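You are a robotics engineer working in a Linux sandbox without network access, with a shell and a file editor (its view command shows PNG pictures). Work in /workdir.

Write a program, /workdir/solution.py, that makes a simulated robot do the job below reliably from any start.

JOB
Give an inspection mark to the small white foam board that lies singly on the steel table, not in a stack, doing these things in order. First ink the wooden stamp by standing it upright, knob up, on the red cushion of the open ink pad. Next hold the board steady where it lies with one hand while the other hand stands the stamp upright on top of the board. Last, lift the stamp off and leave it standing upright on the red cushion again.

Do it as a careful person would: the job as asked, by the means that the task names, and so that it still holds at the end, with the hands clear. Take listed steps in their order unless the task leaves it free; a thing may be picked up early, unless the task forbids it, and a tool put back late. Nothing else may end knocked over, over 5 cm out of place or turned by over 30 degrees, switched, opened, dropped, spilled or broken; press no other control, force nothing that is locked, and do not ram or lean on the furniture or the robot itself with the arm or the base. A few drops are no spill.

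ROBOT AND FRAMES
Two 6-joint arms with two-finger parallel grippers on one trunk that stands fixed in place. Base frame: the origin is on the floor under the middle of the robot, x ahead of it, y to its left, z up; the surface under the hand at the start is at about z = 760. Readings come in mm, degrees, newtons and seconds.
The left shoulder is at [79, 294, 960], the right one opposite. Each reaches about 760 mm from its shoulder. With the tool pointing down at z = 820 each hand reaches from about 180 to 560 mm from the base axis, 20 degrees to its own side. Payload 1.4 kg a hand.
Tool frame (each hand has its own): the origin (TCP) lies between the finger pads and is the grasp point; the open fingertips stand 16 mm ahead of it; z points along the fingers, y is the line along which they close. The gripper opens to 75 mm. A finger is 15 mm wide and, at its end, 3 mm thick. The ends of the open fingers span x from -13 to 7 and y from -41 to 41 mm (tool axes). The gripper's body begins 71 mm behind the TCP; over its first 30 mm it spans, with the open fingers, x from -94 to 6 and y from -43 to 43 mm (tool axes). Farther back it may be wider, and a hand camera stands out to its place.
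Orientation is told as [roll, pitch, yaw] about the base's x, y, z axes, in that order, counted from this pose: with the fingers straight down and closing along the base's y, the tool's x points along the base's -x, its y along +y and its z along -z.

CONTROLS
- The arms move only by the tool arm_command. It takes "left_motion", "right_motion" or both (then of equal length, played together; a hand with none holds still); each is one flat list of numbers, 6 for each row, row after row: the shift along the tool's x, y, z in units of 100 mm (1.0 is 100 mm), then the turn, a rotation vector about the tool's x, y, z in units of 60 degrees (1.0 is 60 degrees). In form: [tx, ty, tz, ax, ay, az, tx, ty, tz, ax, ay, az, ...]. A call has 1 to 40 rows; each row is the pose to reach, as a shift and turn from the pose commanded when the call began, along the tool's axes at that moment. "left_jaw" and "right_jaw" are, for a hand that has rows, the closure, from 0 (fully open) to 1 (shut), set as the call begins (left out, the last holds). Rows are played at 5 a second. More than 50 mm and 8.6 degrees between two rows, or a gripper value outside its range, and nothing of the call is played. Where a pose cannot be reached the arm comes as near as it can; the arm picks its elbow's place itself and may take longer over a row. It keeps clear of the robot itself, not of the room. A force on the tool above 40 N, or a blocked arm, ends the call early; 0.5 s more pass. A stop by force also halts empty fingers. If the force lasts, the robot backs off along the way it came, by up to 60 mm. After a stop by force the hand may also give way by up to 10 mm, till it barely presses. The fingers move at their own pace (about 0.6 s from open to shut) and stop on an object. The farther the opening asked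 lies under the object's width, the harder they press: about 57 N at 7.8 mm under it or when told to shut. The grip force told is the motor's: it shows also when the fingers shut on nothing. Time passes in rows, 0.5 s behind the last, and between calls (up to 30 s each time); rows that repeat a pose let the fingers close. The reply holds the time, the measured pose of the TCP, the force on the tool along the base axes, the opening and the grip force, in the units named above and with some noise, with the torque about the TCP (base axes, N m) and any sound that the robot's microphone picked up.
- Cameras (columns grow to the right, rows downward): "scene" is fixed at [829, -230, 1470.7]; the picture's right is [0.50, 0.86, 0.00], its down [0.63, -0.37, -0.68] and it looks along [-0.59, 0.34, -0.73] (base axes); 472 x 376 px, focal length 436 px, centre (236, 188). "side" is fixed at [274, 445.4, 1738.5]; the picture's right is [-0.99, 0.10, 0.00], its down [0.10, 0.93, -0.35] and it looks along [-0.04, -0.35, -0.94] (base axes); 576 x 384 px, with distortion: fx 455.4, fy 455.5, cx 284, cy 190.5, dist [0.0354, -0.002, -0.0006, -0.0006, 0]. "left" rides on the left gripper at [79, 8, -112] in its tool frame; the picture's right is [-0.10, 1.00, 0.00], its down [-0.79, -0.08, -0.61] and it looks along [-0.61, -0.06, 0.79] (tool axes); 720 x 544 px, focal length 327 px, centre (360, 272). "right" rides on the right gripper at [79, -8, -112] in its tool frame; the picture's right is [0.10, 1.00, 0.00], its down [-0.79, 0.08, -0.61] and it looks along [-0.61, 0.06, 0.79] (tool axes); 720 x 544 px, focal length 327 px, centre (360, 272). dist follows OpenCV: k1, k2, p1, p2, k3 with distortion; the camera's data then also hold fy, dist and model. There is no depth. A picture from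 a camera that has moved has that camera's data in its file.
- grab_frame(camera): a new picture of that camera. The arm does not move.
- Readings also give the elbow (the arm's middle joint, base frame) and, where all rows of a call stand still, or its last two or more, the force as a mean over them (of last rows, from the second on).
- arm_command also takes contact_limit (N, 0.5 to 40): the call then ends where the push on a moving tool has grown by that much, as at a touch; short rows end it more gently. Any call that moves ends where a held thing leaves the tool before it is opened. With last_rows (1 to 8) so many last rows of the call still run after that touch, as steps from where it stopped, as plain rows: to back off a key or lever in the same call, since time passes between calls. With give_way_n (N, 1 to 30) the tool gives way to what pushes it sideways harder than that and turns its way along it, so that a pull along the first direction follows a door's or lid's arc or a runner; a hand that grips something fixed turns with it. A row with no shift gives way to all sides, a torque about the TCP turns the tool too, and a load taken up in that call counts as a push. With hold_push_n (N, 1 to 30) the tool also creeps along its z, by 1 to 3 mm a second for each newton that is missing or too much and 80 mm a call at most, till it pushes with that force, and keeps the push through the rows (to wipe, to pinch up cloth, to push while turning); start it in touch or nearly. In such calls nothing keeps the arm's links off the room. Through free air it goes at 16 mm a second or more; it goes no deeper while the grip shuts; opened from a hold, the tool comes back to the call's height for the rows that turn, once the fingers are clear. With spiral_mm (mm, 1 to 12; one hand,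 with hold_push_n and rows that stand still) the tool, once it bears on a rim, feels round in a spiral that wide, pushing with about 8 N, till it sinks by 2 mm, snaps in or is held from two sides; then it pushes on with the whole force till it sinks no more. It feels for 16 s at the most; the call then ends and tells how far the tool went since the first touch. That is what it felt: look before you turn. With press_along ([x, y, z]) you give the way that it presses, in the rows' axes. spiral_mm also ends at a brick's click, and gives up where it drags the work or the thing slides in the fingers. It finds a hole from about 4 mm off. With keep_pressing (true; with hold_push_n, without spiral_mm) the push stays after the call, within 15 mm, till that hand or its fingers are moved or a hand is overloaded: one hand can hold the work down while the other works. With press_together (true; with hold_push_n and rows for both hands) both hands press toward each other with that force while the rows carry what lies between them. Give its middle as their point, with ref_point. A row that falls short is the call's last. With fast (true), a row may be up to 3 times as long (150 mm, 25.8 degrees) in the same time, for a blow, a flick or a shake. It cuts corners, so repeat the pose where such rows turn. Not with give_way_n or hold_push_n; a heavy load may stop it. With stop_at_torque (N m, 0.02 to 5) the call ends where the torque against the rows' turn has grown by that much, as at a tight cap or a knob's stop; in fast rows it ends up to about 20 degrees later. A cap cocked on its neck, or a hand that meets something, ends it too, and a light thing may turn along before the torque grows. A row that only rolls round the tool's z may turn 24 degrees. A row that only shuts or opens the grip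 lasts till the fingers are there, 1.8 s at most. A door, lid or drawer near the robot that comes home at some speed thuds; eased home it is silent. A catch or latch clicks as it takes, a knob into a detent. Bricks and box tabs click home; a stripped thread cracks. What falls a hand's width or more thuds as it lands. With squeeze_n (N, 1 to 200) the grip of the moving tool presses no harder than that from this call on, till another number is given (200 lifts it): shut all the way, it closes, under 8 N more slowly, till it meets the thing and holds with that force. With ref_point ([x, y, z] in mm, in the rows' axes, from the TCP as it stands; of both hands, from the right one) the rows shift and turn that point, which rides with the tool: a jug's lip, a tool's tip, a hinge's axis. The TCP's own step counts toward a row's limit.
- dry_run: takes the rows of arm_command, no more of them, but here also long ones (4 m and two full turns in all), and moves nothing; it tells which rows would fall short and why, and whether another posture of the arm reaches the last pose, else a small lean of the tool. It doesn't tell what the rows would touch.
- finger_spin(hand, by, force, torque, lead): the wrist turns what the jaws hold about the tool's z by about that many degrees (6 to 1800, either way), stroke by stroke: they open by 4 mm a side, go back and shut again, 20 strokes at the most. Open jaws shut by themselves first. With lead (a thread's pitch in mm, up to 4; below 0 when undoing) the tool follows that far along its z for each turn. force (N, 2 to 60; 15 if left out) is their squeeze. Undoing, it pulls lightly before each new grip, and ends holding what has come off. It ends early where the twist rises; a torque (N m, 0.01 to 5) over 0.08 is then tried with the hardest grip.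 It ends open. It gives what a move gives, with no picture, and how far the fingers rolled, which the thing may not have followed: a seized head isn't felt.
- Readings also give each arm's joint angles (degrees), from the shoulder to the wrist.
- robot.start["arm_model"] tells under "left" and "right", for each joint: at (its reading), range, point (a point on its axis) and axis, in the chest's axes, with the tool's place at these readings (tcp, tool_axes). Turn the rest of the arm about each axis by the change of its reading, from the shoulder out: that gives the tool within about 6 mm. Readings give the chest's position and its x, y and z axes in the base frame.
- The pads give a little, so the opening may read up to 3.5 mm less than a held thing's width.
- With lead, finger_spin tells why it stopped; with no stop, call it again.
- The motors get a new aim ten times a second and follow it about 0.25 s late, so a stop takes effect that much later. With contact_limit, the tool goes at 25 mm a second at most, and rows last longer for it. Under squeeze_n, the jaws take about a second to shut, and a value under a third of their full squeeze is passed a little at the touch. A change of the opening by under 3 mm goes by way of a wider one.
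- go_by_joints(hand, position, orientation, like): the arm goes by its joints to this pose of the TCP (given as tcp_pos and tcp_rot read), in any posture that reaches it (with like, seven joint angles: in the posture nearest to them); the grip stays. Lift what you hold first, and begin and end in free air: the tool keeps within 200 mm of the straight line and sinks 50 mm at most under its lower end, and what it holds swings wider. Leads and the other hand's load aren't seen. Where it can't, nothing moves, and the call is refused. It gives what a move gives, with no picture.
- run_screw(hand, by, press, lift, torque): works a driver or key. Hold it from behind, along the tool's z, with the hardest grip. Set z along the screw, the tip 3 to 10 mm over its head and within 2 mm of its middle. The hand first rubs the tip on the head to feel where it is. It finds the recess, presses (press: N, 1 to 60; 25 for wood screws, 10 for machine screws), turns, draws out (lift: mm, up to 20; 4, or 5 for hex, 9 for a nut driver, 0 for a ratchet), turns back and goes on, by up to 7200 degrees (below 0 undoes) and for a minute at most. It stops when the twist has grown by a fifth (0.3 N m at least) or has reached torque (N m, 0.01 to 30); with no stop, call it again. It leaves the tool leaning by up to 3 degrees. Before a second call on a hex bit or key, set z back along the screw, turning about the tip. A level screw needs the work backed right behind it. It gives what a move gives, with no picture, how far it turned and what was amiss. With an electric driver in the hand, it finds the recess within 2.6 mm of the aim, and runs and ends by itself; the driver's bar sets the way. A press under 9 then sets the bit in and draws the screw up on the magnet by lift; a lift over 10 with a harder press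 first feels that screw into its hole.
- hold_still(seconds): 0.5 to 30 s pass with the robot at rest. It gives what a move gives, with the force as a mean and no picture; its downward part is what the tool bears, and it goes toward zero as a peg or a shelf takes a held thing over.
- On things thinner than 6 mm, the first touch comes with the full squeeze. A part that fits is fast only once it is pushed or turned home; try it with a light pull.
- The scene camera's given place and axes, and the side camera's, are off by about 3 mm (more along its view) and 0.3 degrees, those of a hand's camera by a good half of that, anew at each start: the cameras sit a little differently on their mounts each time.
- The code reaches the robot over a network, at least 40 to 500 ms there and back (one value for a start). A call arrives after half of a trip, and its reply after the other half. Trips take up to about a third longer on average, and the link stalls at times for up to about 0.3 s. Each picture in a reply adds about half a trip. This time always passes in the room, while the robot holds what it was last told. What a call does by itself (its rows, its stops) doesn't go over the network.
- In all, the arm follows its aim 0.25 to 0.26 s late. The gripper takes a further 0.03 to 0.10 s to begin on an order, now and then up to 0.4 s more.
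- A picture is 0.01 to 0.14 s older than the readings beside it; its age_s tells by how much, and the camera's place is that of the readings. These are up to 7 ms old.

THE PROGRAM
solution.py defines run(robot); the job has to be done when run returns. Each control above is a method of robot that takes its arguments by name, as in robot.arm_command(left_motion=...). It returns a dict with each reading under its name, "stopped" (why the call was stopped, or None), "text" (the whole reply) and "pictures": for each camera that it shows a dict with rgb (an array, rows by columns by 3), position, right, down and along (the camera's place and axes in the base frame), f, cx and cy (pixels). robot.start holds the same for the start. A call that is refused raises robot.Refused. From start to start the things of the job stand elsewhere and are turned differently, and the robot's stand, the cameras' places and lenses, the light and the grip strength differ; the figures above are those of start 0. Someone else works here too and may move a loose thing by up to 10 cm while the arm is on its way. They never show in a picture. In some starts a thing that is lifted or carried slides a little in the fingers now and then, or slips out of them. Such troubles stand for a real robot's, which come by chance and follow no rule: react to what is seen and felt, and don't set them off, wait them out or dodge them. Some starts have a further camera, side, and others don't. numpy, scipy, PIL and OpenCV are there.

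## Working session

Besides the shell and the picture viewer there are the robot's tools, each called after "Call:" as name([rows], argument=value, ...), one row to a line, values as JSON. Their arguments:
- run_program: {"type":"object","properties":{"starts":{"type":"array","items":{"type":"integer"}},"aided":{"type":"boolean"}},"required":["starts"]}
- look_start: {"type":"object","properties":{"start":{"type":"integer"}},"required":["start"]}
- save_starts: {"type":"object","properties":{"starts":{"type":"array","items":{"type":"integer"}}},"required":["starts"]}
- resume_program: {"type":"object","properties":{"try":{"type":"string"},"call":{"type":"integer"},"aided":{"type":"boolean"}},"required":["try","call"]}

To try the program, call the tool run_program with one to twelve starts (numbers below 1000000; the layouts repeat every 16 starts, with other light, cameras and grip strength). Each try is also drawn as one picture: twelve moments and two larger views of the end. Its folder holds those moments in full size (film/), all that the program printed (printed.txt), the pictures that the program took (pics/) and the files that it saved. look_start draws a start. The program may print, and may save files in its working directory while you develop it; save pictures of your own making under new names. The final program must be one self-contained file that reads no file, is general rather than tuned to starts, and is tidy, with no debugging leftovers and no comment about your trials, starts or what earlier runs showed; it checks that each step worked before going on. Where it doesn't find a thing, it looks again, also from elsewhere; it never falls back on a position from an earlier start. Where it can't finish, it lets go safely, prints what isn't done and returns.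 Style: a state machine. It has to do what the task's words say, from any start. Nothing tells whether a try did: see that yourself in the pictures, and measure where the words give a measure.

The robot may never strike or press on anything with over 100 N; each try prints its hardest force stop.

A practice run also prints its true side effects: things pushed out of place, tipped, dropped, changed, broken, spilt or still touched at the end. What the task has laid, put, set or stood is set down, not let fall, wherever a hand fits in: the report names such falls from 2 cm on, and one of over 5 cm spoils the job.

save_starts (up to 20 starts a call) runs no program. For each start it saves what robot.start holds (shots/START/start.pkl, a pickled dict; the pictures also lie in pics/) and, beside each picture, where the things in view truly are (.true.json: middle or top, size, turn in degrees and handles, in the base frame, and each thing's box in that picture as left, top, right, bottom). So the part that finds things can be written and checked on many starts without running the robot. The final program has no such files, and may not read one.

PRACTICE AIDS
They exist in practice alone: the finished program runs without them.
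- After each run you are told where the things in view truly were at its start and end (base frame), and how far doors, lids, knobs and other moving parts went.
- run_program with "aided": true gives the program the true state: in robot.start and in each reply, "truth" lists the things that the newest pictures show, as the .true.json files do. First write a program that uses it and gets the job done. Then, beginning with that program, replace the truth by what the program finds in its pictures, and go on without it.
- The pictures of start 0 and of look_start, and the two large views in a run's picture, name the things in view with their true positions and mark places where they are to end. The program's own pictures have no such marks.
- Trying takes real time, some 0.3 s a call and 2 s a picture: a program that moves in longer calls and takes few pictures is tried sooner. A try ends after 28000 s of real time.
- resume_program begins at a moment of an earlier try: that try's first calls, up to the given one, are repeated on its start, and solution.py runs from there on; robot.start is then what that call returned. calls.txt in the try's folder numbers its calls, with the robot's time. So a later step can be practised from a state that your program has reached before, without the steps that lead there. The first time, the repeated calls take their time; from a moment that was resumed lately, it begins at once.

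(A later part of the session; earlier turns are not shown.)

```bash
cd /workdir && cat src/a_geometry.py && cat dbg.py && cat rv.py && cat t_marg.py
```

```text
"""Ink the stamp, mark the single foam board while holding it, and leave the stamp on its pad.

The fixed cameras give a first plan of the table. Each grasp and each set-down is then steered
by the working hand's camera, by fitting the outlines of the things; the same fit tells how far
the hand truly lies from its readings. Poses are 4 x 4 matrices in the base frame, in mm; angles
are in degrees.
"""
import contextlib
import enum
import itertools
from collections import Counter, namedtuple

import cv2
import numpy as np
from scipy.spatial.distance import cdist
from scipy.spatial.transform import Rotation

HANDS = ("left", "right")
TABLE = 760.0


class Setback(Exception):
    """A step did not work; the hands are to be freed and the table looked at anew."""


TROUBLES = (Setback, ValueError, cv2.error)     # the last two: a picture or pose beyond fitting


# ---------------------------------------------------------------- poses

def shift(x=0.0, y=0.0, z=0.0):
    """Translation; takes arrays too."""
    offset = np.stack(np.broadcast_arrays(x, y, z), -1)
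    pose = np.tile(np.eye(4), offset.shape[:-1] + (1, 1))
    pose[..., :3, 3] = offset
    return pose


def turn(axis, degrees):
    """Rotation about "x", "y" or "z"; takes arrays too."""
    angle = np.radians(degrees)
    i, j = {"x": (1, 2), "y": (2, 0), "z": (0, 1)}[axis]
    pose = np.tile(np.eye(4), np.shape(angle) + (1, 1))
    pose[..., i, i] = pose[..., j, j] = np.cos(angle)
    pose[..., j, i] = np.sin(angle)
    pose[..., i, j] = -np.sin(angle)
    return pose


def nudged(pose, change):
    """The pose shifted by change[:3] and turned on the spot by the rotation vector change[3:]."""
    result = np.array(pose, float)
    result[..., :3, 3] += change[:3]
    result[..., :3, :3] = cv2.Rodrigues(np.radians(change[3:]))[0] @ result[..., :3, :3]
    return result


def difference(start, end):
    """The change that nudges start to end."""
    rotation = Rotation.from_matrix(end[:3, :3] @ start[:3, :3].T)
    return np.r_[end[:3, 3] - start[:3, 3], rotation.as_rotvec(degrees=True)]


def gap(start, end):
    """Distance and angle between two poses."""
    change = difference(start, end)
    return np.linalg.norm(change[:3]), np.linalg.norm(change[3:])


def place(pose, points):
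    """Points given in the pose's frame, in the frame that the pose is given in."""
    return points @ np.swapaxes(pose[..., :3, :3], -1, -2) + pose[..., None, :3, 3]


def heading(pose, axis=0):
    return np.degrees(np.arctan2(pose[..., 1, axis], pose[..., 0, axis]))


def lean(pose):
    """Angle of the pose's z from the vertical."""
    return np.degrees(np.arccos(np.clip(pose[..., 2, 2], -1, 1)))


def wrap(degrees, period=360.0):
    return (degrees + period / 2) % period - period / 2


def corners(*axes):
    """Every combination of the values given for each axis, one a row."""
    return np.array(list(itertools.product(*axes)), float)


# ---------------------------------------------------------------- the arms

FINGERS_DOWN = turn("y", 180)
ARM_FOOT = {"left": (60.0, 300.0, 960.0), "right": (60.0, -300.0, 960.0)}
SHOULDER_OUT, UPPER_ARM, FOREARM, FOREARM_CRANK, WRIST = 20.0, 264.0, 252.24, 13.76, 74.0
WRIST_TO_TOOL = turn("y", 90) @ shift(44.0, 0.0, 166.3)
BEAM = np.array([[-130.0, -440.0, 790.0], [162.0, 440.0, 853.0]])   # the arms stand on it

# The joints, alike for both arms: swing, shoulder, elbow, wrist pitch, wrist yaw, roll.
JOINT_LIMITS = np.array([[-130, -70, 32, -85, -75, -112], [130, 110, 170, 85, 75, 112]], float)
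JOINT_EASE = np.array([[-90, -20, 60, -60, -30, -60], [90, 80, 150, 72, 30, 60]], float)
JOINT_STIFFNESS = np.array([80.0, 80.0, 80.0, 10.0, 10.0, 10.0])    # N m per radian
JOINT_DRAG = np.array([0.2, 0.5, 0.5, 0.3, 0.3, 0.25])              # lag that friction leaves
LAG_BUILD_UP = 2.5                                                  # per degree of travel


def aim(azimuth, tilt):
    """Tool orientation: fingers down, then tilted to point toward the azimuth."""
    return turn("z", azimuth) @ turn("y", -np.asarray(tilt)) @ FINGERS_DOWN


def joints_for(hand, tool):
    """Inverse kinematics for any array of poses; NaN where the arm is too short."""
    wrist = (tool @ np.linalg.inv(WRIST_TO_TOOL))
    x, y, z = np.moveaxis(wrist[..., :3, 3] - ARM_FOOT[hand], -1, 0)
    swing = np.degrees(np.arctan2(y, x))
    local = turn("z", -swing) @ wrist
    pitch = np.arctan2(-local[..., 2, 0], local[..., 0, 0])
    yaw = np.degrees(np.arcsin(np.clip(local[..., 1, 0], -1, 1)))
    roll = np.degrees(np.arctan2(-local[..., 1, 2], local[..., 1, 1]))
    out = np.hypot(x, y) - SHOULDER_OUT - WRIST * np.cos(pitch)
    up = z + WRIST * np.sin(pitch)
    span = np.hypot(out, up)
    with np.errstate(invalid="ignore"):
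        inner = np.arccos((UPPER_ARM ** 2 + FOREARM ** 2 - span ** 2) / (2 * UPPER_ARM * FOREARM))
        rise = np.arccos((UPPER_ARM ** 2 + span ** 2 - FOREARM ** 2) / (2 * UPPER_ARM * span))
    shoulder = 90 - np.degrees(np.arctan2(up, out) + rise)
    elbow = 180 + FOREARM_CRANK - np.degrees(inner)
    bend = wrap(np.degrees(pitch) - shoulder - elbow + 90)
    return np.stack([swing, shoulder, elbow, bend, yaw, roll], -1)


def links_at(hand, joints):
    """Forward kinematics: frames of the upper arm, the forearm, the wrist and the tool."""
    swing, shoulder, elbow, bend, yaw, roll = np.moveaxis(joints, -1, 0)
    upper = shift(*ARM_FOOT[hand]) @ turn("z", swing) @ shift(SHOULDER_OUT) @ turn("y", shoulder)
    fore = upper @ shift(z=UPPER_ARM) @ turn("y", elbow - 90 - FOREARM_CRANK)
    wrist = fore @ shift(FOREARM) @ turn("y", bend + FOREARM_CRANK)
    tool = wrist @ shift(WRIST) @ turn("z", yaw) @ turn("x", roll) @ WRIST_TO_TOOL
    return upper, fore, wrist, tool


def tool_at(hand, joints):
    return links_at(hand, joints)[3]


def strain(joints):
    """0 for an easy posture, rising toward the joints' limits, infinite beyond them."""
    over = np.maximum((joints - JOINT_EASE[1]) / (JOINT_LIMITS[1] - JOINT_EASE[1]),
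                      (joints - JOINT_EASE[0]) / (JOINT_LIMITS[0] - JOINT_EASE[0]))
    return np.where((over <= 1).all(-1), (over.clip(0) ** 2).sum(-1), np.inf)


def hand_balls(opening):
    """Balls (x, y, z, radius) in the tool frame that enclose the hand and its camera."""
    finger = [(-2, 1, 10, 6), (-3, 2, 0, 10), (-6, 4, -15, 13), (-10, 8, -33, 17),
              (-32, 8, -40, 15), (-8, 15, -55, 18), (-42, 15, -58, 17), (-76, 15, -58, 17)]
    balls = [(x, side * (opening / 2 + y), z, r) for x, y, z, r in finger for side in (-1, 1)]
    balls += [(x, y, -76, 20) for x in (-12, -44, -76) for y in (-28, 0, 28)]
    balls += [(-44, 0, z, 33) for z in (-105, -135, -165, -190)]
    balls += [(0, 0, -116, 12), (25, 0, -118, 12), (52, 0, -120, 12), (87, 0, -122, 22)]
    return np.array(balls, float)


UPPER_BALLS = np.array([(0, 0, z, 48) for z in (70, 135, 200, 264)], float)
FORE_BALLS = np.array([(35, 0, 35, 70), (100, 0, 20, 45), (160, 0, 14, 40), (215, 0, 5, 40)], float)
WRIST_BALLS = np.array([(0, 0, 0, 46), (40, 0, -6, 47), (56, 0, 44, 31), (57, 0, 70, 31),
                        (80, 0, 72, 33)], float)
UPPER_BALL_COUNT = len(UPPER_BALLS)
ARM_BALL_COUNT = len(UPPER_BALLS) + len(FORE_BALLS) + len(WRIST_BALLS)


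def arm_balls(hand, joints, opening):
    """Centres (..., n, 3) and radii (n) of balls that enclose the whole arm."""
    groups = (UPPER_BALLS, FORE_BALLS, WRIST_BALLS, hand_balls(opening))
    centres = [place(frame, group[:, :3]) for frame, group in zip(links_at(hand, joints), groups)]
    return np.concatenate(centres, -2), np.concatenate([group[:, 3] for group in groups])


def room_between(these, those):
    """Least distance of each posture in these (centres, radii) from all balls in those."""
    centres, radii = these
    others = those[0].reshape(-1, 3)
    other_radii = np.resize(those[1], len(others))
    nearest = (cdist(centres.reshape(-1, 3), others) - other_radii).min(1)
    return (nearest.reshape(centres.shape[:-1]) - radii).min(-1)


def room_to_beam(centres, radii):
    outside = np.maximum(BEAM[0] - centres, centres - BEAM[1]).clip(0)
    return (np.linalg.norm(outside, axis=-1) - radii).min(-1)


def beam_shadow(camera):
    """The x up to which the beam hides the table from a camera at that place."""
    edge, _, top = BEAM[1]
    return edge + (edge - camera[..., 0]).clip(0) * (top - TABLE) / (camera[..., 2] - top).clip(1)
# ---- development logging (appended in dev builds only)
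import pickle,time,functools,traceback
np.set_printoptions(precision=1,suppress=True,linewidth=200,floatmode='fixed',sign=' ')
_F=open('dbg.txt','w');_S={'n':0,'t':0,'truth':{},'pics':[],'last':None}
def _pr(*a): print(f"[{_S['n']:3d} t{_S['t']:5.0f}]",*a,file=_F,flush=True)
def _p(T): return 'None' if T is None else f"{T[:3,3]} yaw {heading(T):.0f} lean {lean(T):.1f}"
_call=Rig.call
def _c(self,control,**k):
    r=_call(self,control,**k);_S['n']+=1;_S['t']=r.get('time',_S['t'])
    if r.get('stopped'): _pr('STOPPED',r['stopped'],'|',r['text'][:300].replace('\n',' '))
    elif 'sound' in r.get('text','') or 'thud' in r.get('text',''): _pr('SOUND',[l for l in r['text'].split('\n') if 'sound' in l or 'thud' in l])
    if control=='grab_frame':
        t=r.get('truth');o={}
        if t:
            for x in (t['things'] if isinstance(t,dict) else t):
                if x['name']=='inspection stamp': o['stamp']=x
                if x['name']=='ink pad' and 'top' in x: o['pad']=x
                if x['name']=='white foam block': o['board']=x
        _S['truth']=o;_S['last']=(_S['n'],k['camera'])
    return r
Rig.call=_c
_vi=View.__init__
def _v(self,picture,grey=None,mount=None,opening=0.0):
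    _vi(self,picture,grey,mount,opening);self.tag=_S['last'];self.truth=_S['truth'];self.args=(grey,mount,opening)
View.__init__=_v
def _tr(view,name):
    x=view.truth.get(name)
    return '' if not x else f" | true {x.get('centre',x.get('top'))} yaw {x['yaw']} tilt {x.get('tilt')} foot {x.get('foot_top_z',[0])[0]}"
_find=find
def find(view,name,error,things):
    t0=time.process_time();r=_find(view,name,error,things)
    _pr('  find',view.tag,name,f'q{r.quality:.2f}',_p(r.pose),'err',r.error if view.on_hand else '',f'{time.process_time()-t0:.1f}s',_tr(view,name))
    _S['pics'].append(dict(kind='find',tag=view.tag,args=view.args,name=name,error=error.copy(),things=dict(things),result=tuple(r),shaded=np.packbits(view.shaded),hidden=np.packbits(view.hidden),truth=view.truth));return r
_held=find_held
def find_held(view,expected,error):
    r=_held(view,expected,error)
    _pr('  held',view.tag,f'q{r.quality:.2f}',_p(r.pose),'d',None if r.pose is None else difference(expected,r.pose),_tr(view,'stamp'))
    _S['pics'].append(dict(kind='held',tag=view.tag,args=view.args,name='stamp',error=error.copy(),expected=expected,hidden=np.packbits(view.hidden),result=tuple(r),truth=view.truth));return r
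_epb=error_by_pressed_board
def error_by_pressed_board(view,top,error):
    r=_epb(view,top,error);_pr('  pressed',r-error);return r
_foam=foam_around
def foam_around(view,foot,error):
    r=_foam(view,foot,error);steps=np.linspace(-1,1,21)
    px=view.project(place(foot,corners(*np.outer(STAMP_HALF+3,steps),(0,))),error);px=px[view.shows(px)&~view.sample(view.covered('board'),px)]
    _pr('  foam',view.tag,r,len(px),round(float(view.sample(view.masks['pressed board'],px).mean()),2),_tr(view,'board'));return r
def _wrap(cls,name,after=None):
    f=getattr(cls,name)
    def g(self,*a,**k):
        if cls is Job: _pr('==',name)
        try: r=f(self,*a,**k)
        except Setback as e:
            if cls is Job: _pr('!! SETBACK',name,e)
            elif after: _pr('    failed',self.name[0],name,*after(self,a,None),'q',self.joints.round(),'cmd',joints_for(self.name,self.commanded),'|',self.rig.readings['text'][:900].replace('\n',' ; '))
            raise
        if after: _pr('   ',self.name[0],name,*after(self,a,r))
        return r
    setattr(cls,name,g)
for _n in 'survey fetch stop_over ink hold mark put_back recover give_up'.split(): _wrap(Job,_n)
_wrap(Hand,'travel',lambda s,a,r:(difference(a[0],s.pose),'q',s.joints.round()))
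_wrap(Hand,'glide',lambda s,a,r:(difference(a[0],s.pose),'lag',joints_for(s.name,s.commanded)-s.joints,'F',s.reading('ft_force')))
_wrap(Hand,'settle',lambda s,a,r:(difference(a[0],s.pose),))
_wrap(Hand,'touch_down',lambda s,a,r:(difference(a[0],s.pose),'F',s.reading('ft_force')))
_wrap(Hand,'bearing',lambda s,a,r:(s.reading('mean force'),))
_wrap(Hand,'set_opening',lambda s,a,r:(a[0],s.opening,s.reading('finger_force')))
_play=Hand.play
def _pl(self,joints,**k):
    try: _play(self,joints,**k)
    except Setback: _pr('    TEXT',[l for l in self.rig.readings['text'].split('\n') if 'reach' in l or 'stop' in l]);raise
    finally:
        o=self.other;J=np.vstack([joints,self.joints]);r=room_between(arm_balls(self.name,J,self.opening),arm_balls(o.name,o.joints,o.opening)).min()
        if r<60: _pr('    room',round(r),'true',round(room_between(self.balls(J),o.balls()).min()))
Hand.play=_pl
_run=run
def run(robot):
    try: _run(robot)
    finally: pickle.dump(_S['pics'],open('finds.pkl','wb'))
from dev import *
import json,os
def picmap(run):
    calls=[int(l.split()[0]) for l in open(f'{run}/calls.txt') if 'grab_frame' in l]
    files=[f for f in sorted(glob.glob(f'{run}/pics/*.png'),key=lambda f:int(os.path.basename(f).split('_')[0])) if not os.path.basename(f).startswith('000_')]
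    return dict(zip(calls,files))
def getpic(f):
    j=json.load(open(f[:-4]+'.json'));j=j.get('camera',j) if isinstance(j.get('camera'),dict) else j
    j=dict(j);j['rgb']=cv2.imread(f)[...,::-1].copy();return j
def getview(run,p):
    pic=getpic(picmap(run)[p['tag'][0]]);v=View(pic,*p['args'])
    if 'shaded' in p: v.shaded=np.unpackbits(p['shaded'])[:v.hidden.size].reshape(v.hidden.shape)>0
    if 'hidden' in p: v.hidden=np.unpackbits(p['hidden'])[:v.hidden.size].reshape(v.hidden.shape)>0
    return pic,v
def finds(run): return pickle.load(open(f'{run}/finds.pkl','rb'))
def show(run,calls,out='view/m.png',cols=3,w=640):
    P=finds(run);ims=[]
    for c in calls:
        ps=[p for p in P if p['tag'][0]==c];pic,v=getview(run,ps[-1])
        v.hidden=v.shaded
        ims.append(overlay(pic['rgb'],v,[(p['name'],Sighting(*p['result'])) for p in ps if p['result'][0] is not None]))
    montage(ims,out,cols,w,calls)
if __name__=='__main__':
    import sys
    run=glob.glob(f'runs/{sys.argv[1]}*')[0];cs=[int(x) for x in sys.argv[2:]];show(run,cs,cols=min(3,len(cs)))
from rv import *
import sys
out=[]
for run in sorted(sum((glob.glob(f'runs/{p}*') for p in sys.argv[1:]),[])):
    P=finds(run);B=None
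    for p in P:
        t=p['truth']
        if 'board' in t: B=tposes(t)['board']
        if p['kind']=='held' and p['args'][2]>50 and 'stamp' in t and 777<t['stamp']['foot_top_z'][0]<790 and B is not None:
            S=tposes(t)['stamp'];rel=np.linalg.inv(B)@S;m=within(B,BOARD_HALF,place(S,block(STAMP_HALF,0,0))).min()
            xy=np.abs(rel[:2,3]);out.append((run[5:],m,xy[0]-24,xy[1]-8,wrap(heading(rel),180),t['stamp'].get('tilt')))
for o in sorted(out,key=lambda o:o[1])[:8]: print(o[0],np.array(o[1:],float))
A=np.array([o[1:] for o in out],float);print(len(A),np.percentile(A[:,:3],[0,5,50,95,100],axis=0).T,A[:,4].max())
```

```bash
cd /workdir && cat src/f_job.py && cat dev.py
```

```text
# ---------------------------------------------------------------- the job

class State(enum.Enum):
    SURVEY = "clear the hands and look over the table"
    FETCH = "take the stamp"
    STOP_OVER = "stand the stamp where it is easier to take"
    INK = "ink the stamp on the cushion"
    HOLD = "hold the board"
    MARK = "stand the stamp on the held board"
    RETURN = "leave the stamp on the cushion"
    RECOVER = "free the hands"
    DONE = "done"


MAX_STEPS, MAX_SETBACKS, MAX_REPEATS = 90, 12, 4
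HOLD_FORCE = 5.0
LOOKOUTS = ((310, 300, 10), (330, 120, 10), (430, 120, 30), (330, -20, 20))     # x, y, tilt

Holding = namedtuple("Holding", "pose idle_force")


def stands_on(stamp, surface, half):
    """Whether the stamp is upright, with its whole foot on that level rectangle."""
    foot = place(stamp, block(STAMP_HALF, 0, 0))
    return (lean(stamp) < 7 and abs(stamp[2, 3] - surface[2, 3]) < 7
            and within(surface, half, foot).min() > -1)


class Job:
    """The state machine. Each state's method returns the next state or raises Setback."""

    def __init__(self, robot):
        self.rig = Rig(robot)
        self.hands = self.rig.hands
        self.things = {}                    # poses; the stamp's is left out while it is held
        self.clutter = np.zeros(CELLS.shape[:2], bool)
        self.transfer = self.marking = self.holding = None
        self.inked = self.marked = False

    def run(self):
        steps = {State.SURVEY: self.survey, State.FETCH: self.fetch,
                 State.STOP_OVER: self.stop_over, State.INK: self.ink, State.HOLD: self.hold,
                 State.MARK: self.mark, State.RETURN: self.put_back, State.RECOVER: self.recover}
        state, setbacks = State.SURVEY, Counter()
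        for _ in range(MAX_STEPS):
            try:
                state = steps[state]()
            except TROUBLES as trouble:
                report = f"Could not {state.value}: {trouble}."
                print(report)
                setbacks[report] += 1
                if setbacks[report] > MAX_REPEATS or sum(setbacks.values()) > MAX_SETBACKS:
                    break
                state = State.RECOVER
            if state is State.DONE:
                print("The board is marked, and the stamp stands on its cushion.")
                return
        self.give_up()

    # ------------------------------------------------------------ states

    def survey(self):
        for hand in sorted(self.hands, key=lambda hand: hand.opening < 5):
            self.clear_away(hand)
        views = self.locate(("board", "pad", "stamp"), self.hands)
        self.clutter = np.any([clutter_in(view, self.things) for view in views], axis=0)
        if not self.inked or not stands_on(self.things["stamp"], self.things["pad"], TRAY_HALF):
            return State.FETCH
        return State.DONE if self.marked else State.HOLD

    def fetch(self):
        self.transfer, to_cushion = plan_transfer(self.hands, self.things, self.terrain("stamp"))
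        self.transfer.hand.other.park(self.terrain())
        if not self.pick(self.transfer.hand, self.transfer.grip):
            return State.FETCH
        if not to_cushion:
            return State.STOP_OVER
        return State.RETURN if self.marked else State.INK

    def stop_over(self):
        self.stand_on_table(self.transfer.hand, self.transfer.goal)
        return State.FETCH

    def ink(self):
        self.stand_on_cushion(self.transfer.hand, self.transfer.goal)
        self.inked = True
        return State.HOLD

    def hold(self):
        self.marking = plan_marking(self.hands, self.things, self.terrain("stamp"), self.terrain())
        holder = self.marking.stamper.other
        holder.other.park(self.terrain())
        holder.set_opening(FULL_OPENING)
        holder.travel(standoff(self.things["board"] @ self.marking.hold), self.terrain())
        if not self.look(holder, "board"):
            return State.HOLD
        holder.set_opening(0)
        holder.go_in(shift(z=22) @ self.things["board"] @ self.marking.hold)
        if not self.look(holder, "board"):
            return State.HOLD
        self.press_on_board(holder, self.things["board"] @ self.marking.hold)
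        return State.MARK

    def mark(self):
        stamper, holder = self.marking.stamper, self.marking.stamper.other
        if not self.pick(stamper, self.marking.grip):
            raise Setback("the stamp has been moved")
        pressed_top = PRESSED @ self.things["board"]
        goal = pressed_top @ self.marking.mark
        view = self.carry(stamper, goal)
        stamper.error = error_by_pressed_board(view, pressed_top, stamper.error)
        if not foam_around(view, goal, stamper.error):
            raise Setback("the board is not under the stamp")
        self.require_hold(holder)
        self.stand(stamper, goal)
        if not stands_on(self.things["stamp"], pressed_top, BOARD_HALF):
            raise Setback("the stamp does not stand on the board")
        self.require_hold(holder)
        self.marked = True
        self.grasp(stamper, self.marking.grip)
        return State.RETURN

    def put_back(self):
        hand = next(hand for hand in self.hands if hand.grip is not None)
        self.stand_on_cushion(hand, self.transfer.goal)
        return State.SURVEY

    def recover(self):
        remedies = (lambda hand: self.clear_away(hand.other), Hand.get_in_step,
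                    self.put_down_on_cushion, self.put_down_nearby)
        for hand in self.hands:
            if not hand.parked:
                hand.failures.append(hand.joints)
        for hand in self.hands:
            for remedy in remedies:
                with contextlib.suppress(*TROUBLES):
                    if hand.carries_stamp():
                        remedy(hand)
            if hand.carries_stamp():
                self.lower_and_let_go(hand)
            hand.grip = None
        return State.SURVEY

    def give_up(self):
        for hand in sorted(self.hands, key=lambda hand: hand.grip is None):
            with contextlib.suppress(*TROUBLES):
                if hand.carries_stamp():
                    self.lower_and_let_go(hand)
                self.clear_away(hand)
        done = {State.INK: self.inked, State.MARK: self.marked, State.RETURN: False}
        print("Not done: " + "; ".join(state.value for state in done if not done[state]) + ".")
        if lean(self.things.get("stamp", UPRIGHT)) > LEVEL:
            print("The stamp was not upright when last seen.")

    # ------------------------------------------------------------ looking

    def terrain(self, *without):
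        return Terrain(self.things, self.clutter, without)

    def locate(self, names, free_hands):
        """Find the things with the fixed cameras, or else with the free hands' cameras."""
        views = [self.rig.view(camera) for camera in self.rig.fixed_cameras]
        for name, best in find_fixed(views, names, self.things).items():
            for lookout, hand in itertools.product(LOOKOUTS, free_hands):
                if best.quality < LIKELY:
                    best = better(best, self.look_out(hand, lookout, name))
            if best.quality < FAINT:
                raise Setback(f"the {name} is nowhere to be seen")
            self.things[name] = settled(best.pose)
        return views

    def look_out(self, hand, lookout, name):
        x, y, tilt = lookout
        y *= np.sign(ARM_FOOT[hand.name][1])
        azimuth = np.degrees(np.arctan2(y - ARM_FOOT[hand.name][1], x))
        hand.travel(shift(x, y, 990) @ aim(azimuth, tilt), self.terrain())
        sighting = find(hand.view(), name, hand.error, self.things)
        hand.park(self.terrain())
        return sighting

    def look(self, hand, name, view=None):
        """Place a thing and the hand exactly, by its camera; False if the thing has moved."""
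        sighting = find(view or hand.view(), name, hand.error, self.things)
        before = self.things[name]
        if sighting.quality < (LIKELY if moved(before, sighting.pose) else FAINT):
            if hand.grip is None:
                raise Setback(f"the {name} is not where it was")
            self.locate([name], [])
            return False
        self.things[name], hand.error = settled(sighting.pose), sighting.error
        return not moved(before, sighting.pose)

    def look_at_grip(self, hand):
        """Measure how the stamp sits in the fingers; return the view, with the stamp shaded."""
        if not hand.holds_something():
            raise Setback("the stamp is not in the fingers")
        view = hand.view()
        sighting = find_held(view, hand.stamp, hand.error)
        if sighting.quality < FAINT:
            raise Setback("the stamp does not show in the fingers")
        hand.grip = np.linalg.inv(sighting.pose) @ hand.pose
        view.shaded |= view.silhouette(STAMP_PARTS, sighting.pose, hand.error)
        return view

    def require_hold(self, holder):
        force = holder.bearing() - self.holding.idle_force
        if force < HOLD_FORCE / 3 or gap(self.holding.pose, holder.pose)[0] > 8:
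            raise Setback("the board is not held")

    # ------------------------------------------------------------ handling

    def clear_away(self, hand):
        if hand.close_in and hand.opening > 5:
            hand.set_opening(OPENING)
        hand.back_off()
        hand.error = np.zeros(6)
        hand.park(self.terrain())

    def press_on_board(self, holder, pose):
        """Press the fingertips on the board, whose top gives way."""
        holder.settle(shift(z=16) @ pose)
        holder.press(shift(z=5) @ pose, 0)
        idle_force = holder.bearing()
        for push in (HOLD_FORCE, HOLD_FORCE + 2, HOLD_FORCE + 4):
            holder.press(PRESSED @ pose, push)
            sunk = pose[2, 3] - holder.pose[2, 3]
            if sunk > 2 * FOAM_GIVE:
                break
            if holder.bearing() - idle_force > 0.75 * HOLD_FORCE:
                self.holding = Holding(holder.pose, idle_force)
                return
        raise Setback("the fingertips do not bear on the board")

    def pick(self, hand, grip):
        """Take the stamp by its knob and lift it; False if it turns out to be elsewhere."""
        hand.back_off()
        hand.set_opening(OPENING)
        hand.travel(standoff(self.things["stamp"] @ grip), self.terrain("stamp"))
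        if not self.look(hand, "stamp"):
            return False
        hand.go_in(self.things["stamp"] @ grip)
        if not self.look(hand, "stamp"):
            return False
        self.grasp(hand, grip)
        return True

    def grasp(self, hand, grip):
        """With the open fingers round the knob, shut them and lift."""
        hand.settle(self.things["stamp"] @ grip)
        hand.set_opening(0)
        if not hand.holds_something():
            raise Setback("the fingers missed the knob")
        hand.grip = np.linalg.inv(self.things.pop("stamp")) @ hand.pose
        hand.glide(shift(z=CLEARANCE) @ hand.pose, SLOW)
        self.look_at_grip(hand)

    def carry(self, hand, goal):
        """Carry the stamp to above the goal; return the hand's view there."""
        terrain = self.terrain()
        path = hand.joints_to(carry_path(hand.stamp, goal, terrain) @ hand.grip)
        hand.require_room(path, terrain)
        hand.follow(path, GENTLE)
        return self.look_at_grip(hand)

    def stand(self, hand, goal):
        """From above the goal, set the stamp down, let go of it and see where it stands."""
        for _ in range(3):
            hand.settle(shift(z=12) @ goal @ hand.grip)
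            hand.touch_down(goal @ hand.grip)
            self.look_at_grip(hand)
            miss = difference(goal, hand.stamp)
            if np.hypot(*miss[:2]) < 8 and np.linalg.norm(miss[3:]) < 9:
                break
            hand.glide(shift(z=CLEARANCE) @ hand.pose, SLOW)
            self.look_at_grip(hand)
        else:
            raise Setback("the stamp does not come down square")
        self.let_go(hand)
        sighting = find_held(hand.view(), self.things["stamp"], hand.error)
        if sighting.quality < FAINT or lean(sighting.pose @ np.linalg.inv(goal)) > 8:
            raise Setback("the stamp did not stay as it was set down")
        self.things["stamp"] = laid_flat(sighting.pose, footing(goal)[2, 3])
        hand.error[2] += goal[2, 3] - sighting.pose[2, 3]

    def let_go(self, hand):
        hand.relax()
        self.things["stamp"], hand.grip = hand.stamp, None
        hand.set_opening(OPENING)

    def stand_on_table(self, hand, goal):
        self.carry(hand, goal)
        self.stand(hand, goal)

    def stand_on_cushion(self, hand, like_pose):
        self.things["pad"] = like(self.things["pad"], like_pose)
        if not any(self.look(hand, "pad", self.carry(hand, self.things["pad"])) for _ in range(3)):
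            raise Setback("the pad is not where it was")
        self.stand(hand, self.things["pad"])
        if not stands_on(self.things["stamp"], self.things["pad"], CUSHION_HALF - 2):
            raise Setback("the stamp is not wholly on the cushion")

    def put_down_on_cushion(self, hand):
        """Take an inked stamp back to the cushion, if the hand gets there."""
        goal = self.transfer.goal
        if self.inked and can_carry(hand, hand.grip, hand.stamp, goal, self.terrain()):
            self.stand_on_cushion(hand, goal)

    def put_down_nearby(self, hand):
        """Stand the held stamp on a bare spot, if the hand gets to one."""
        terrain = self.terrain()
        goals = free_spots(terrain, rest_like(hand.stamp))
        costs = burden(hand, goals @ hand.grip, terrain) + 4 * way_cost(hand.stamp, goals)
        for (index,) in cheapest(costs, 30):
            if can_carry(hand, hand.grip, hand.stamp, goals[index], terrain):
                self.stand_on_table(hand, goals[index])
                return

    def lower_and_let_go(self, hand):
        box = place(hand.stamp, STAMP_BOX)
        drop = box[:, 2].min() - surface_under(box, self.things).max()
        with contextlib.suppress(Setback):
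            hand.touch_down(shift(z=-drop) @ hand.pose)
        self.let_go(hand)


def run(robot):
    Job(robot).run()
import glob
for f in sorted(glob.glob('/workdir/src/*.py')): exec(compile(open(f).read(),f,'exec'))
from common import load,truth
from montage import montage
import pickle,time,kin
np.set_printoptions(precision=1,suppress=True,linewidth=170,floatmode='fixed',sign=' ')
def rd(d,h):
    T=np.eye(4);T[:3,:3]=kin.rpy2R(d[h+'_tcp_rot']);T[:3,3]=d[h+'_tcp_pos'];return T
def tposes(t):
    o={}
    if 'stamp' in t: o['stamp']=shift(*t['stamp']['centre'][:2],t['stamp']['foot_top_z'][0])@turn('z',t['stamp']['yaw'])
    if 'pad' in t: o['pad']=shift(*t['pad']['top'])@turn('z',t['pad']['yaw'])
    if 'board' in t: o['board']=shift(*t['board']['centre'][:2],794)@turn('z',t['board']['yaw'])
    return o
def overlay(rgb,view,items,k=1,hid=True):
    im=cv2.resize(np.ascontiguousarray(rgb[...,::-1]),None,fx=k,fy=k,interpolation=cv2.INTER_CUBIC)
    for name,s in items:
        if s is None: continue
        P,n=outline(view,SHAPES[name].face,s.pose,s.error)
        for u in view.project(place(s.pose,P),s.error): cv2.circle(im,tuple(((u+.5)*k).clip(-5000,5000).astype(int)),1,(0,255,0),-1)
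    if hid: cv2.drawContours(im,cv2.findContours(cv2.resize(view.hidden.astype(np.uint8),None,fx=k,fy=k),cv2.RETR_LIST,cv2.CHAIN_APPROX_NONE)[0],-1,(255,0,255),1)
    return im
```

```bash
cd /workdir && cat src/d_hands.py src/c_terrain.py
```

```text
# ---------------------------------------------------------------- moving

BRISK, GENTLE, SLOW = 40.0, 22.0, 8.0   # mm a row
ROW_TURN, ROWS_PER_CALL = 5.0, 40
FULL_OPENING, OPENING, SQUEEZE = 75.0, 62.0, 40.0
CLEARANCE = 20.0                        # of the carried stamp over what lies under it
FINGERTIP = np.array([[-2.0, 0.0, 16.0]])
PARKED = {"left": shift(300, 390, 985) @ aim(15, 8), "right": shift(300, -390, 985) @ aim(-15, 8)}


def line(start, end, count=12):
    """Poses on the straight way from start to end."""
    change = difference(start, end)
    return np.array([nudged(start, share * change) for share in np.linspace(0, 1, count)])


def standoff(tool, share=1.0):
    """The pose from which the hand looks at its work and goes in."""
    return shift(z=20 * share) @ tool @ shift(z=-70 * share)


class Rig:
    """The robot, its latest readings and its cameras."""

    def __init__(self, robot):
        self.robot, self.readings = robot, robot.start
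        pictures = robot.start["pictures"]
        self.fixed_cameras = [name for name in ("scene", "side") if name in pictures]
        self.hands = left, right = [Hand(self, name) for name in HANDS]
        left.other, right.other = right, left

    def call(self, control, **arguments):
        try:
            return getattr(self.robot, control)(**arguments)
        except self.robot.Refused as refusal:
            raise Setback(f"{control} was refused: {refusal}") from None

    def act(self, control, **arguments):
        self.readings = self.call(control, **arguments)

    def picture(self, camera):
        return self.call("grab_frame", camera=camera)["pictures"][camera]

    def view(self, camera):
        """A new View from a fixed camera."""
        view = View(self.picture(camera))
        for hand in self.hands:
            view.shade(*hand.balls(), np.zeros(6))
        return view


class Hand:
    """One arm. It takes true poses, and allows for its error, its friction and its softness."""

    def __init__(self, rig, name):
        self.rig, self.name, self.other = rig, name, None
        self.error = np.zeros(6)                        # nudges the pose as read to the true one
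        self.lag = np.array([-JOINT_DRAG, JOINT_DRAG])  # command less reading: falling, rising
        self.push = np.zeros(6)                         # angles commanded on top, to press
        self.commanded, self.in_step = self.pose_read, False
        self.grip = None                                # the tool in the held stamp's frame
        self.close_in = False                           # whether it is down among the things
        self.failures = []                              # joint angles at which steps have failed
        picture = rig.readings["pictures"][name]
        self.mount = np.linalg.inv(self.pose_read) @ camera_pose(picture)
        self.grey = View(picture, None, self.mount, self.opening).grey

    def reading(self, what):
        return self.rig.readings[f"{self.name}_{what}"]

    @property
    def opening(self):
        return self.reading("grip_width")

    @property
    def pose_read(self):
        roll, pitch, yaw = self.reading("tcp_rot")
        return (shift(*self.reading("tcp_pos")) @ turn("z", yaw) @ turn("y", pitch)
                @ turn("x", roll) @ FINGERS_DOWN)

    @property
    def pose(self):
        return nudged(self.pose_read, self.error)

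    @property
    def joints(self):
        return joints_for(self.name, self.pose_read)

    @property
    def joints_commanded(self):
        return joints_for(self.name, self.commanded)

    @property
    def parked(self):
        return gap(self.pose, PARKED[self.name])[0] < 40

    @property
    def stamp(self):
        """Pose of the held stamp."""
        return self.pose @ np.linalg.inv(self.grip)

    def joints_to(self, poses):
        return joints_for(self.name, nudged(poses, -self.error))

    def balls(self, joints=None, opening=None):
        """Balls round the arm, where it truly is at these joint angles."""
        centres, radii = arm_balls(self.name, self.joints if joints is None else joints,
                                   self.opening if opening is None else opening)
        return centres + self.error[:3], radii

    def misgivings(self, joints):
        """A cost for postures like those in which a step has failed."""
        return sum(3 * np.exp(-(((joints - failed) / 25) ** 2).sum(-1)) for failed in self.failures)

    def view(self):
        """A new View from this hand's camera."""
        view = View(self.rig.picture(self.name), self.grey, self.mount, self.opening)
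        view.hide_beam(self.error)
        view.shade(*self.other.balls(), self.error)
        return view

    def play(self, joints, **options):
        """Command these joint angles, one set a row."""
        tools = tool_at(self.name, joints)
        lead_in = int(max(np.divide(gap(self.commanded, tools[0]), (BRISK, ROW_TURN))))
        tools = np.vstack([line(self.commanded, tools[0], lead_in + 2)[1:-1], tools])
        for first in range(0, len(tools), ROWS_PER_CALL):
            batch = tools[first:first + ROWS_PER_CALL]
            steps = np.linalg.inv(self.commanded) @ batch
            turns = Rotation.from_matrix(steps[:, :3, :3]).as_rotvec(degrees=True)
            rows = np.c_[steps[:, :3, 3] / 100, turns / 60]
            options[f"{self.name}_motion"] = rows.ravel().tolist()
            self.rig.act("arm_command", **options)
            self.commanded = batch[-1]
            if self.rig.readings["stopped"]:
                self.stopped(self.rig.readings["stopped"])
            if f"{self.name} hand out of reach" in self.rig.readings["text"]:
                self.stopped("a row was out of reach")

    def stopped(self, reason):
        self.commanded, self.in_step, self.push = self.pose_read, False, np.zeros(6)
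        raise Setback(f"the {self.name} arm stopped short: {reason}")

    def get_in_step(self):
        """Make the pose last commanded a known one; the hand has to be in free air."""
        if not self.in_step:
            pose = self.pose_read
            self.rig.act("go_by_joints", hand=self.name, position=list(self.reading("tcp_pos")),
                         orientation=list(self.reading("tcp_rot")),
                         like=list(self.reading("joint angles")))
            self.commanded, self.in_step = pose, True

    def follow(self, path, pace, push=None):
        """Go through the joint angles of path, easing in and out.

        Each joint is commanded ahead by its lag, which builds up as it moves one way. In free air
        the lag is measured at the end; on a way into contact, push holds the angles to add by then.
        """
        path = np.vstack([self.joints, path])
        if not np.isfinite(path).all():
            raise Setback(f"the {self.name} arm does not reach")
        tools = tool_at(self.name, path)
        steps = np.array([gap(*pair) for pair in zip(tools, tools[1:])]) / (pace, ROW_TURN)
        marks = np.r_[0, np.cumsum(steps.max(1) + 1e-6)]
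        share = np.linspace(0, 1, int(1.5 * marks[-1]) + 3)
        share = share * share * (3 - 2 * share)
        joints = np.array([np.interp(share * marks[-1], marks, angles) for angles in path.T]).T
        before, self.push = self.push, np.zeros(6) if push is None else push
        leads = [self.joints_commanded - joints[0] - before]
        for step in np.diff(joints, axis=0):
            leads.append((leads[-1] + LAG_BUILD_UP * step).clip(*self.lag))
        commands = joints[1:] + leads[1:]
        self.play(commands + before + share[1:, None] * (self.push - before))
        if push is not None:
            return
        if gap(tools[-1], self.pose_read)[0] > 30:
            self.stopped("it is far from its aim")
        built_up = self.lag == leads[-1]
        self.lag += 0.35 * built_up * (commands[-1] - self.joints - self.lag)
        self.lag = self.lag.clip(*np.multiply.outer([[-4, 0.2], [-0.2, 4]], JOINT_DRAG))

    def require_room(self, path, terrain):
        """Refuse a path that comes close to the other arm or to the table's things."""
        if not np.isfinite(path).all():
            raise Setback(f"the {self.name} arm does not reach")
        balls = self.balls(np.vstack([self.joints, path]))
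        to_other_arm, to_things = room_between(balls, self.other.balls()), terrain.room(*balls)
        for room, least in ((to_other_arm, 8), (to_things, 0)):
            if room.min() < min(least, room[0] - 3):
                raise Setback(f"the {self.name} arm has no room")

    def travel(self, pose, terrain):
        """Go a long way by the joints, in an arch."""
        self.back_off()
        self.get_in_step()
        share = np.linspace(0, 1, 21)[1:]
        path = self.joints + share[:, None] * (self.joints_to(pose) - self.joints)
        path[:, 1] -= min(6, gap(self.pose, pose)[0] / 40) * np.sin(np.pi * share)
        self.require_room(path, terrain)
        self.follow(path, BRISK)

    def park(self, terrain):
        if not self.parked:
            self.travel(PARKED[self.name], terrain)

    def go_in(self, pose):
        """Go from near the pose's standoff to the pose."""
        self.close_in = True
        halfway = standoff(pose, 0.5)
        way = np.vstack([line(self.pose, halfway)[1:], line(halfway, pose)[1:]])
        self.follow(self.joints_to(way), GENTLE)

    def back_off(self):
        """Leave the things by the way in, or else by raising the shoulder."""
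        if self.push.any():
            self.glide(shift(z=CLEARANCE) @ self.pose, SLOW)
        if self.close_in:
            path = self.joints_to(line(self.pose, standoff(self.pose))[1:])
            if not np.isfinite(strain(path)).all():
                path = self.joints - np.linspace(1, 10, 10)[:, None] * np.eye(6)[1]
            self.follow(path, GENTLE)
            self.close_in = False

    def glide(self, pose, pace=GENTLE):
        """Go in a straight line."""
        self.follow(self.joints_to(line(self.pose, pose)[1:]), pace)

    def settle(self, pose):
        """Go in a straight line and correct until the hand is there."""
        for tolerance in (2, 2, 2.5, 3, 4, 5):
            distance, angle = gap(self.pose, pose)
            if distance < tolerance and angle < tolerance / 2:
                return
            self.glide(pose)
        if gap(self.pose, pose)[0] > 7:
            raise Setback(f"the {self.name} hand does not get to its place")

    def press(self, pose, force):
        """Go to the pose, commanded so far beyond it that the fingertips push straight down."""
        path = self.joints_to(line(self.pose, pose)[1:])
        heights = place(tool_at(self.name, path[-1] + np.eye(7, 6) / 100), FINGERTIP)[:, 0, 2]
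        levers = (heights[:6] - heights[6]) / np.radians(0.01) / 1000
        self.follow(path, SLOW / 2, -np.degrees(force * levers / JOINT_STIFFNESS))

    def touch_down(self, pose):
        """Sink to the pose and on, until what is held bears on something."""
        for depth in (6, 11, 16):
            self.press(shift(z=-depth) @ pose, 0)
            if self.pose[2, 3] > pose[2, 3] - depth + 2.5:
                return
        raise Setback(f"the {self.name} hand met no surface")

    def bearing(self):
        """The upward force on the tool."""
        self.rig.act("hold_still", seconds=0.6)
        return self.reading("mean force")[2]

    def relax(self):
        """Take the push off, without moving."""
        self.play(np.linspace(self.joints_commanded, self.joints + self.lag.mean(0), 4))

    def set_opening(self, opening):
        if abs(self.opening - opening) < 3:
            return
        still = np.tile(self.joints_commanded, (7, 1))
        self.play(still, squeeze_n=SQUEEZE, **{f"{self.name}_jaw": 1 - opening / FULL_OPENING})

    def holds_something(self):
        return 8 < self.opening < KNOB_WIDTH + 6

    def carries_stamp(self):
        return self.grip is not None and self.holds_something()


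# ---------------------------------------------------------------- the lie of the table

CELL = 5.0
CELLS = np.stack(np.meshgrid(*(np.arange(low, high, CELL) for low, high in WORK_AREA.T), [TABLE],
                             indexing="ij"), -1)[:, :, 0]
CLUTTER_TOP = TABLE + 48.0
LID_TOP = TABLE + 3.0       # the pad's lid lies open on one long side or the other
STAMP_BOX = block(STAMP_HALF, 0, STAMP_HEIGHT)


def clutter_in(view, things):
    """The cells where the view shows something that is neither the table nor one of the things."""
    explained = view.shaded
    for name, pose in things.items():
        explained = explained | grown(view.silhouette(SHAPES[name].body, pose, np.zeros(6)), 6)
    strange = cv2.morphologyEx((view.not_table & ~explained).astype(np.uint8), cv2.MORPH_OPEN,
                               np.ones((3, 3), np.uint8)) > 0
    pixels = view.project(CELLS + (0, 0, 20), np.zeros(6))
    return view.shows(pixels) & view.sample(strange, pixels) & (CELLS[..., 0] > BEAM[1, 0] + 70)


def footprints(name, pose):
    """The rectangles (pose, half size, top) that a thing takes up."""
    if name == "stamp":
        box = place(pose, STAMP_BOX)
        return [(shift(*box.mean(0)), np.ptp(box, axis=0)[:2] / 2, box[:, 2].max())]
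    if name == "pad":
        return [(pose, TRAY_HALF, CUSHION_TOP), (pose, TRAY_HALF * (1, 3), LID_TOP)]
    return [(pose, BOARD_HALF, BOARD_TOP)]


class Terrain:
    """Heights of what stands on the table."""

    def __init__(self, things, clutter, without=()):
        self.heights = np.where(grown(clutter, 3), CLUTTER_TOP, TABLE).astype(np.float32)
        for name in set(things) - set(without):
            for pose, half, top in footprints(name, things[name]):
                self.heights[(within(pose, half, CELLS) > 0) & (self.heights < top)] = top
        self.spread = {}

    def height(self, points, radius):
        """The greatest height within the radius of each point."""
        cells = int(np.ceil(radius / CELL))
        if cells not in self.spread:
            disc = cv2.getStructuringElement(cv2.MORPH_ELLIPSE, (2 * cells + 1, 2 * cells + 1))
            self.spread[cells] = cv2.dilate(self.heights, disc)
        index = ((points[..., :2] - WORK_AREA[0]) / CELL).round().astype(int)
        row, column = np.moveaxis(index.clip(0, np.array(self.heights.shape) - 1), -1, 0)
        return self.spread[cells][row, column]

    def room(self, centres, radii):
        """Least room between each posture's balls and the table's things or the robot's beam."""
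        ground = np.where(radii > 10, self.height(centres, 20), self.height(centres, 10))
        above = centres[..., 2] - radii - ground
        return np.minimum(above.min(-1), room_to_beam(centres, radii))
```

```bash
cd /workdir && cat t_pressed.py; ls runs | wc -l; grep -c pressed runs/0{12,13,14,17,19,20,22,25,28}*/dbg.txt | tr '\n' ' '; grep -B8 -A3 pressed runs/028_start36/dbg.txt | cut -c1-220
```

```text
from rv import *
import re,sys
ims=[];labs=[]
for run in sorted(sum([glob.glob(f'runs/{a}*') for a in sys.argv[1:]],[])):
    P=finds(run);calls=[int(m) for m in re.findall(r"foam \((\d+)",open(run+'/dbg.txt').read())]
    for c in calls:
        i=[i for i,p in enumerate(P) if p['tag'][0]==c][0];p=P[i]
        pb=[q for q in P[:i] if q['name']=='board'][-1];top=shift(z=-11)@settled(pb['result'][0])
        q=dict(p);q.pop('hidden',None);pic,v=getview(run,q);v.hide_beam(p['error']);S=p['result'][0];e=p['error']
        v.shaded|=v.silhouette(STAMP_PARTS,S,e)
        st=Sighting(top,e,0);r=fit(v,'pressed board',st,st,EXACT,HAND_STRAY,(40,28,20,14,9,6,4))
        t=p['truth']
        out=[]
        for err in (e,r.error):
            S2=nudged(v.tool,err)@np.linalg.inv(nudged(v.tool,e))@S
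            mid=place(S2,np.array([[0,0,38.5]]))[0]
            out.append(np.r_[(mid[:2]-top[:2,3])-(np.array(t['stamp']['centre'][:2])-t['board']['centre'][:2]),mid[2]-t['stamp']['centre'][2],lean(S2)] if 'stamp' in t and 'board' in t else None)
        print(run[-8:],c,'q%.2f'%r.quality,'de',r.error-e,'miss before',out[0],'after',out[1],'tilt',t.get('stamp',{}).get('tilt'))
        ims.append(overlay(pic['rgb'],v,[('pressed board',r)])[:330]);labs.append(run[-7:])
montage(ims[:20],'view/m.png',4,480,labs)
77
runs/012_start0/dbg.txt:0 runs/012_start1/dbg.txt:0 runs/012_start2/dbg.txt:0 runs/012_start3/dbg.txt:0 runs/012_start4/dbg.txt:0 runs/012_start5/dbg.txt:0 runs/013_start10/dbg.txt:0 runs/013_start11/dbg.txt:0 runs/013_start12/dbg.txt:0 runs/013_start13/dbg.txt:0 runs/013_start14/dbg.txt:0 runs/013_start15/dbg.txt:0 runs/013_start16/dbg.txt:0 runs/013_start7/dbg.txt:0 runs/013_start8/dbg.txt:0 runs/013_start9/dbg.txt:0 runs/014_start11/dbg.txt:1 runs/014_start14/dbg.txt:1 runs/017_start17/dbg.txt:1 runs/017_start18/dbg.txt:1 runs/017_start19/dbg.txt:1 runs/017_start20/dbg.txt:1 runs/017_start21/dbg.txt:1 runs/017_start22/dbg.txt:1 runs/017_start23/dbg.txt:1 runs/017_start24/dbg.txt:1 runs/019_start13/dbg.txt:1 runs/019_start3/dbg.txt:1 runs/019_start5/dbg.txt:1 runs/019_start9/dbg.txt:1 runs/020_start13/dbg.txt:1 runs/020_start3/dbg.txt:1 runs/020_start5/dbg.txt:0 runs/020_start9/dbg.txt:1 runs/022_start13/dbg.txt:1 runs/022_start3/dbg.txt:0 runs/022_start5/dbg.txt:1 runs/022_start6/dbg.txt:1 runs/022_start9/dbg.txt:1 runs/025_start25/dbg.txt:2 runs/025_start26/dbg.txt:1 runs/025_start27/dbg.txt:1 runs/025_start28/dbg.txt:1 runs/025_start29/dbg.txt:1 runs/025_start30/dbg.txt:1 runs/025_start31/dbg.txt:1 runs/025_start32/dbg.txt:1 runs/028_start25/dbg.txt:1 runs/028_start27/dbg.txt:1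 runs/028_start35/dbg.txt:1 runs/028_start36/dbg.txt:1 runs/028_start37/dbg.txt:1 runs/028_start38/dbg.txt:1 [ 40 t   82]   find (40, 'left') stamp q0.89 [ 408.2  181.4  774.0] yaw 99 lean 0.0 err [-3.3 -1.6  2.2 -6.0  1.8  4.0] 0.2s  | true [407.0, 183.0, 812.0] yaw -80.0 tilt 0 foot 774.0
[ 41 t   83]     l glide [ 1.0 -0.7  0.7 -0.2  0.0 -0.0] lag [-0.4  0.3 -0.2  0.1  0.5 -0.2] F [-2.2, 1.3, 1.1]
[ 41 t   83]     l settle [ 1.0 -0.7  0.7 -0.2  0.0 -0.0]
[ 42 t   86]     l set_opening 0 27.1 38.9
[ 43 t   88]     l glide [-1.5 -0.4 -1.1  0.3  0.2 -0.2] lag [-0.1 -0.7 -0.5  0.1  0.2 -0.3] F [0.6, 0.8, -2.8]
[ 44 t   88]   held (44, 'left') q0.86 [ 405.9  182.1  793.9] yaw 98 lean 1.1 d [-0.6  0.7  0.9 -1.1  0.6 -0.5]  | true [405.0, 184.0, 832.0] yaw -81.0 tilt 1 foot 793.0
[ 45 t   92]     room 59 true 59
[ 46 t   92]   held (46, 'left') q0.85 [ 608.9   34.1  816.8] yaw 57 lean 0.7 d [ 0.2 -0.4  0.4 -0.4 -0.4  0.4]  | true [603.0, 43.0, 854.0] yaw -122.0 tilt 4 foot 815.0
[ 46 t   92]   pressed [21.7 -7.4  4.7  0.4 -0.7  0.8]
[ 46 t   92]   foam (46, 'left') True 279 0.96  | true [601.0, 16.0, 771.0] yaw 56.0 tilt 0 foot 753.0
[ 47 t   94]     r bearing [-0.94, -0.01, 7.63]
[ 48 t   96]     room 53 true 48
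```

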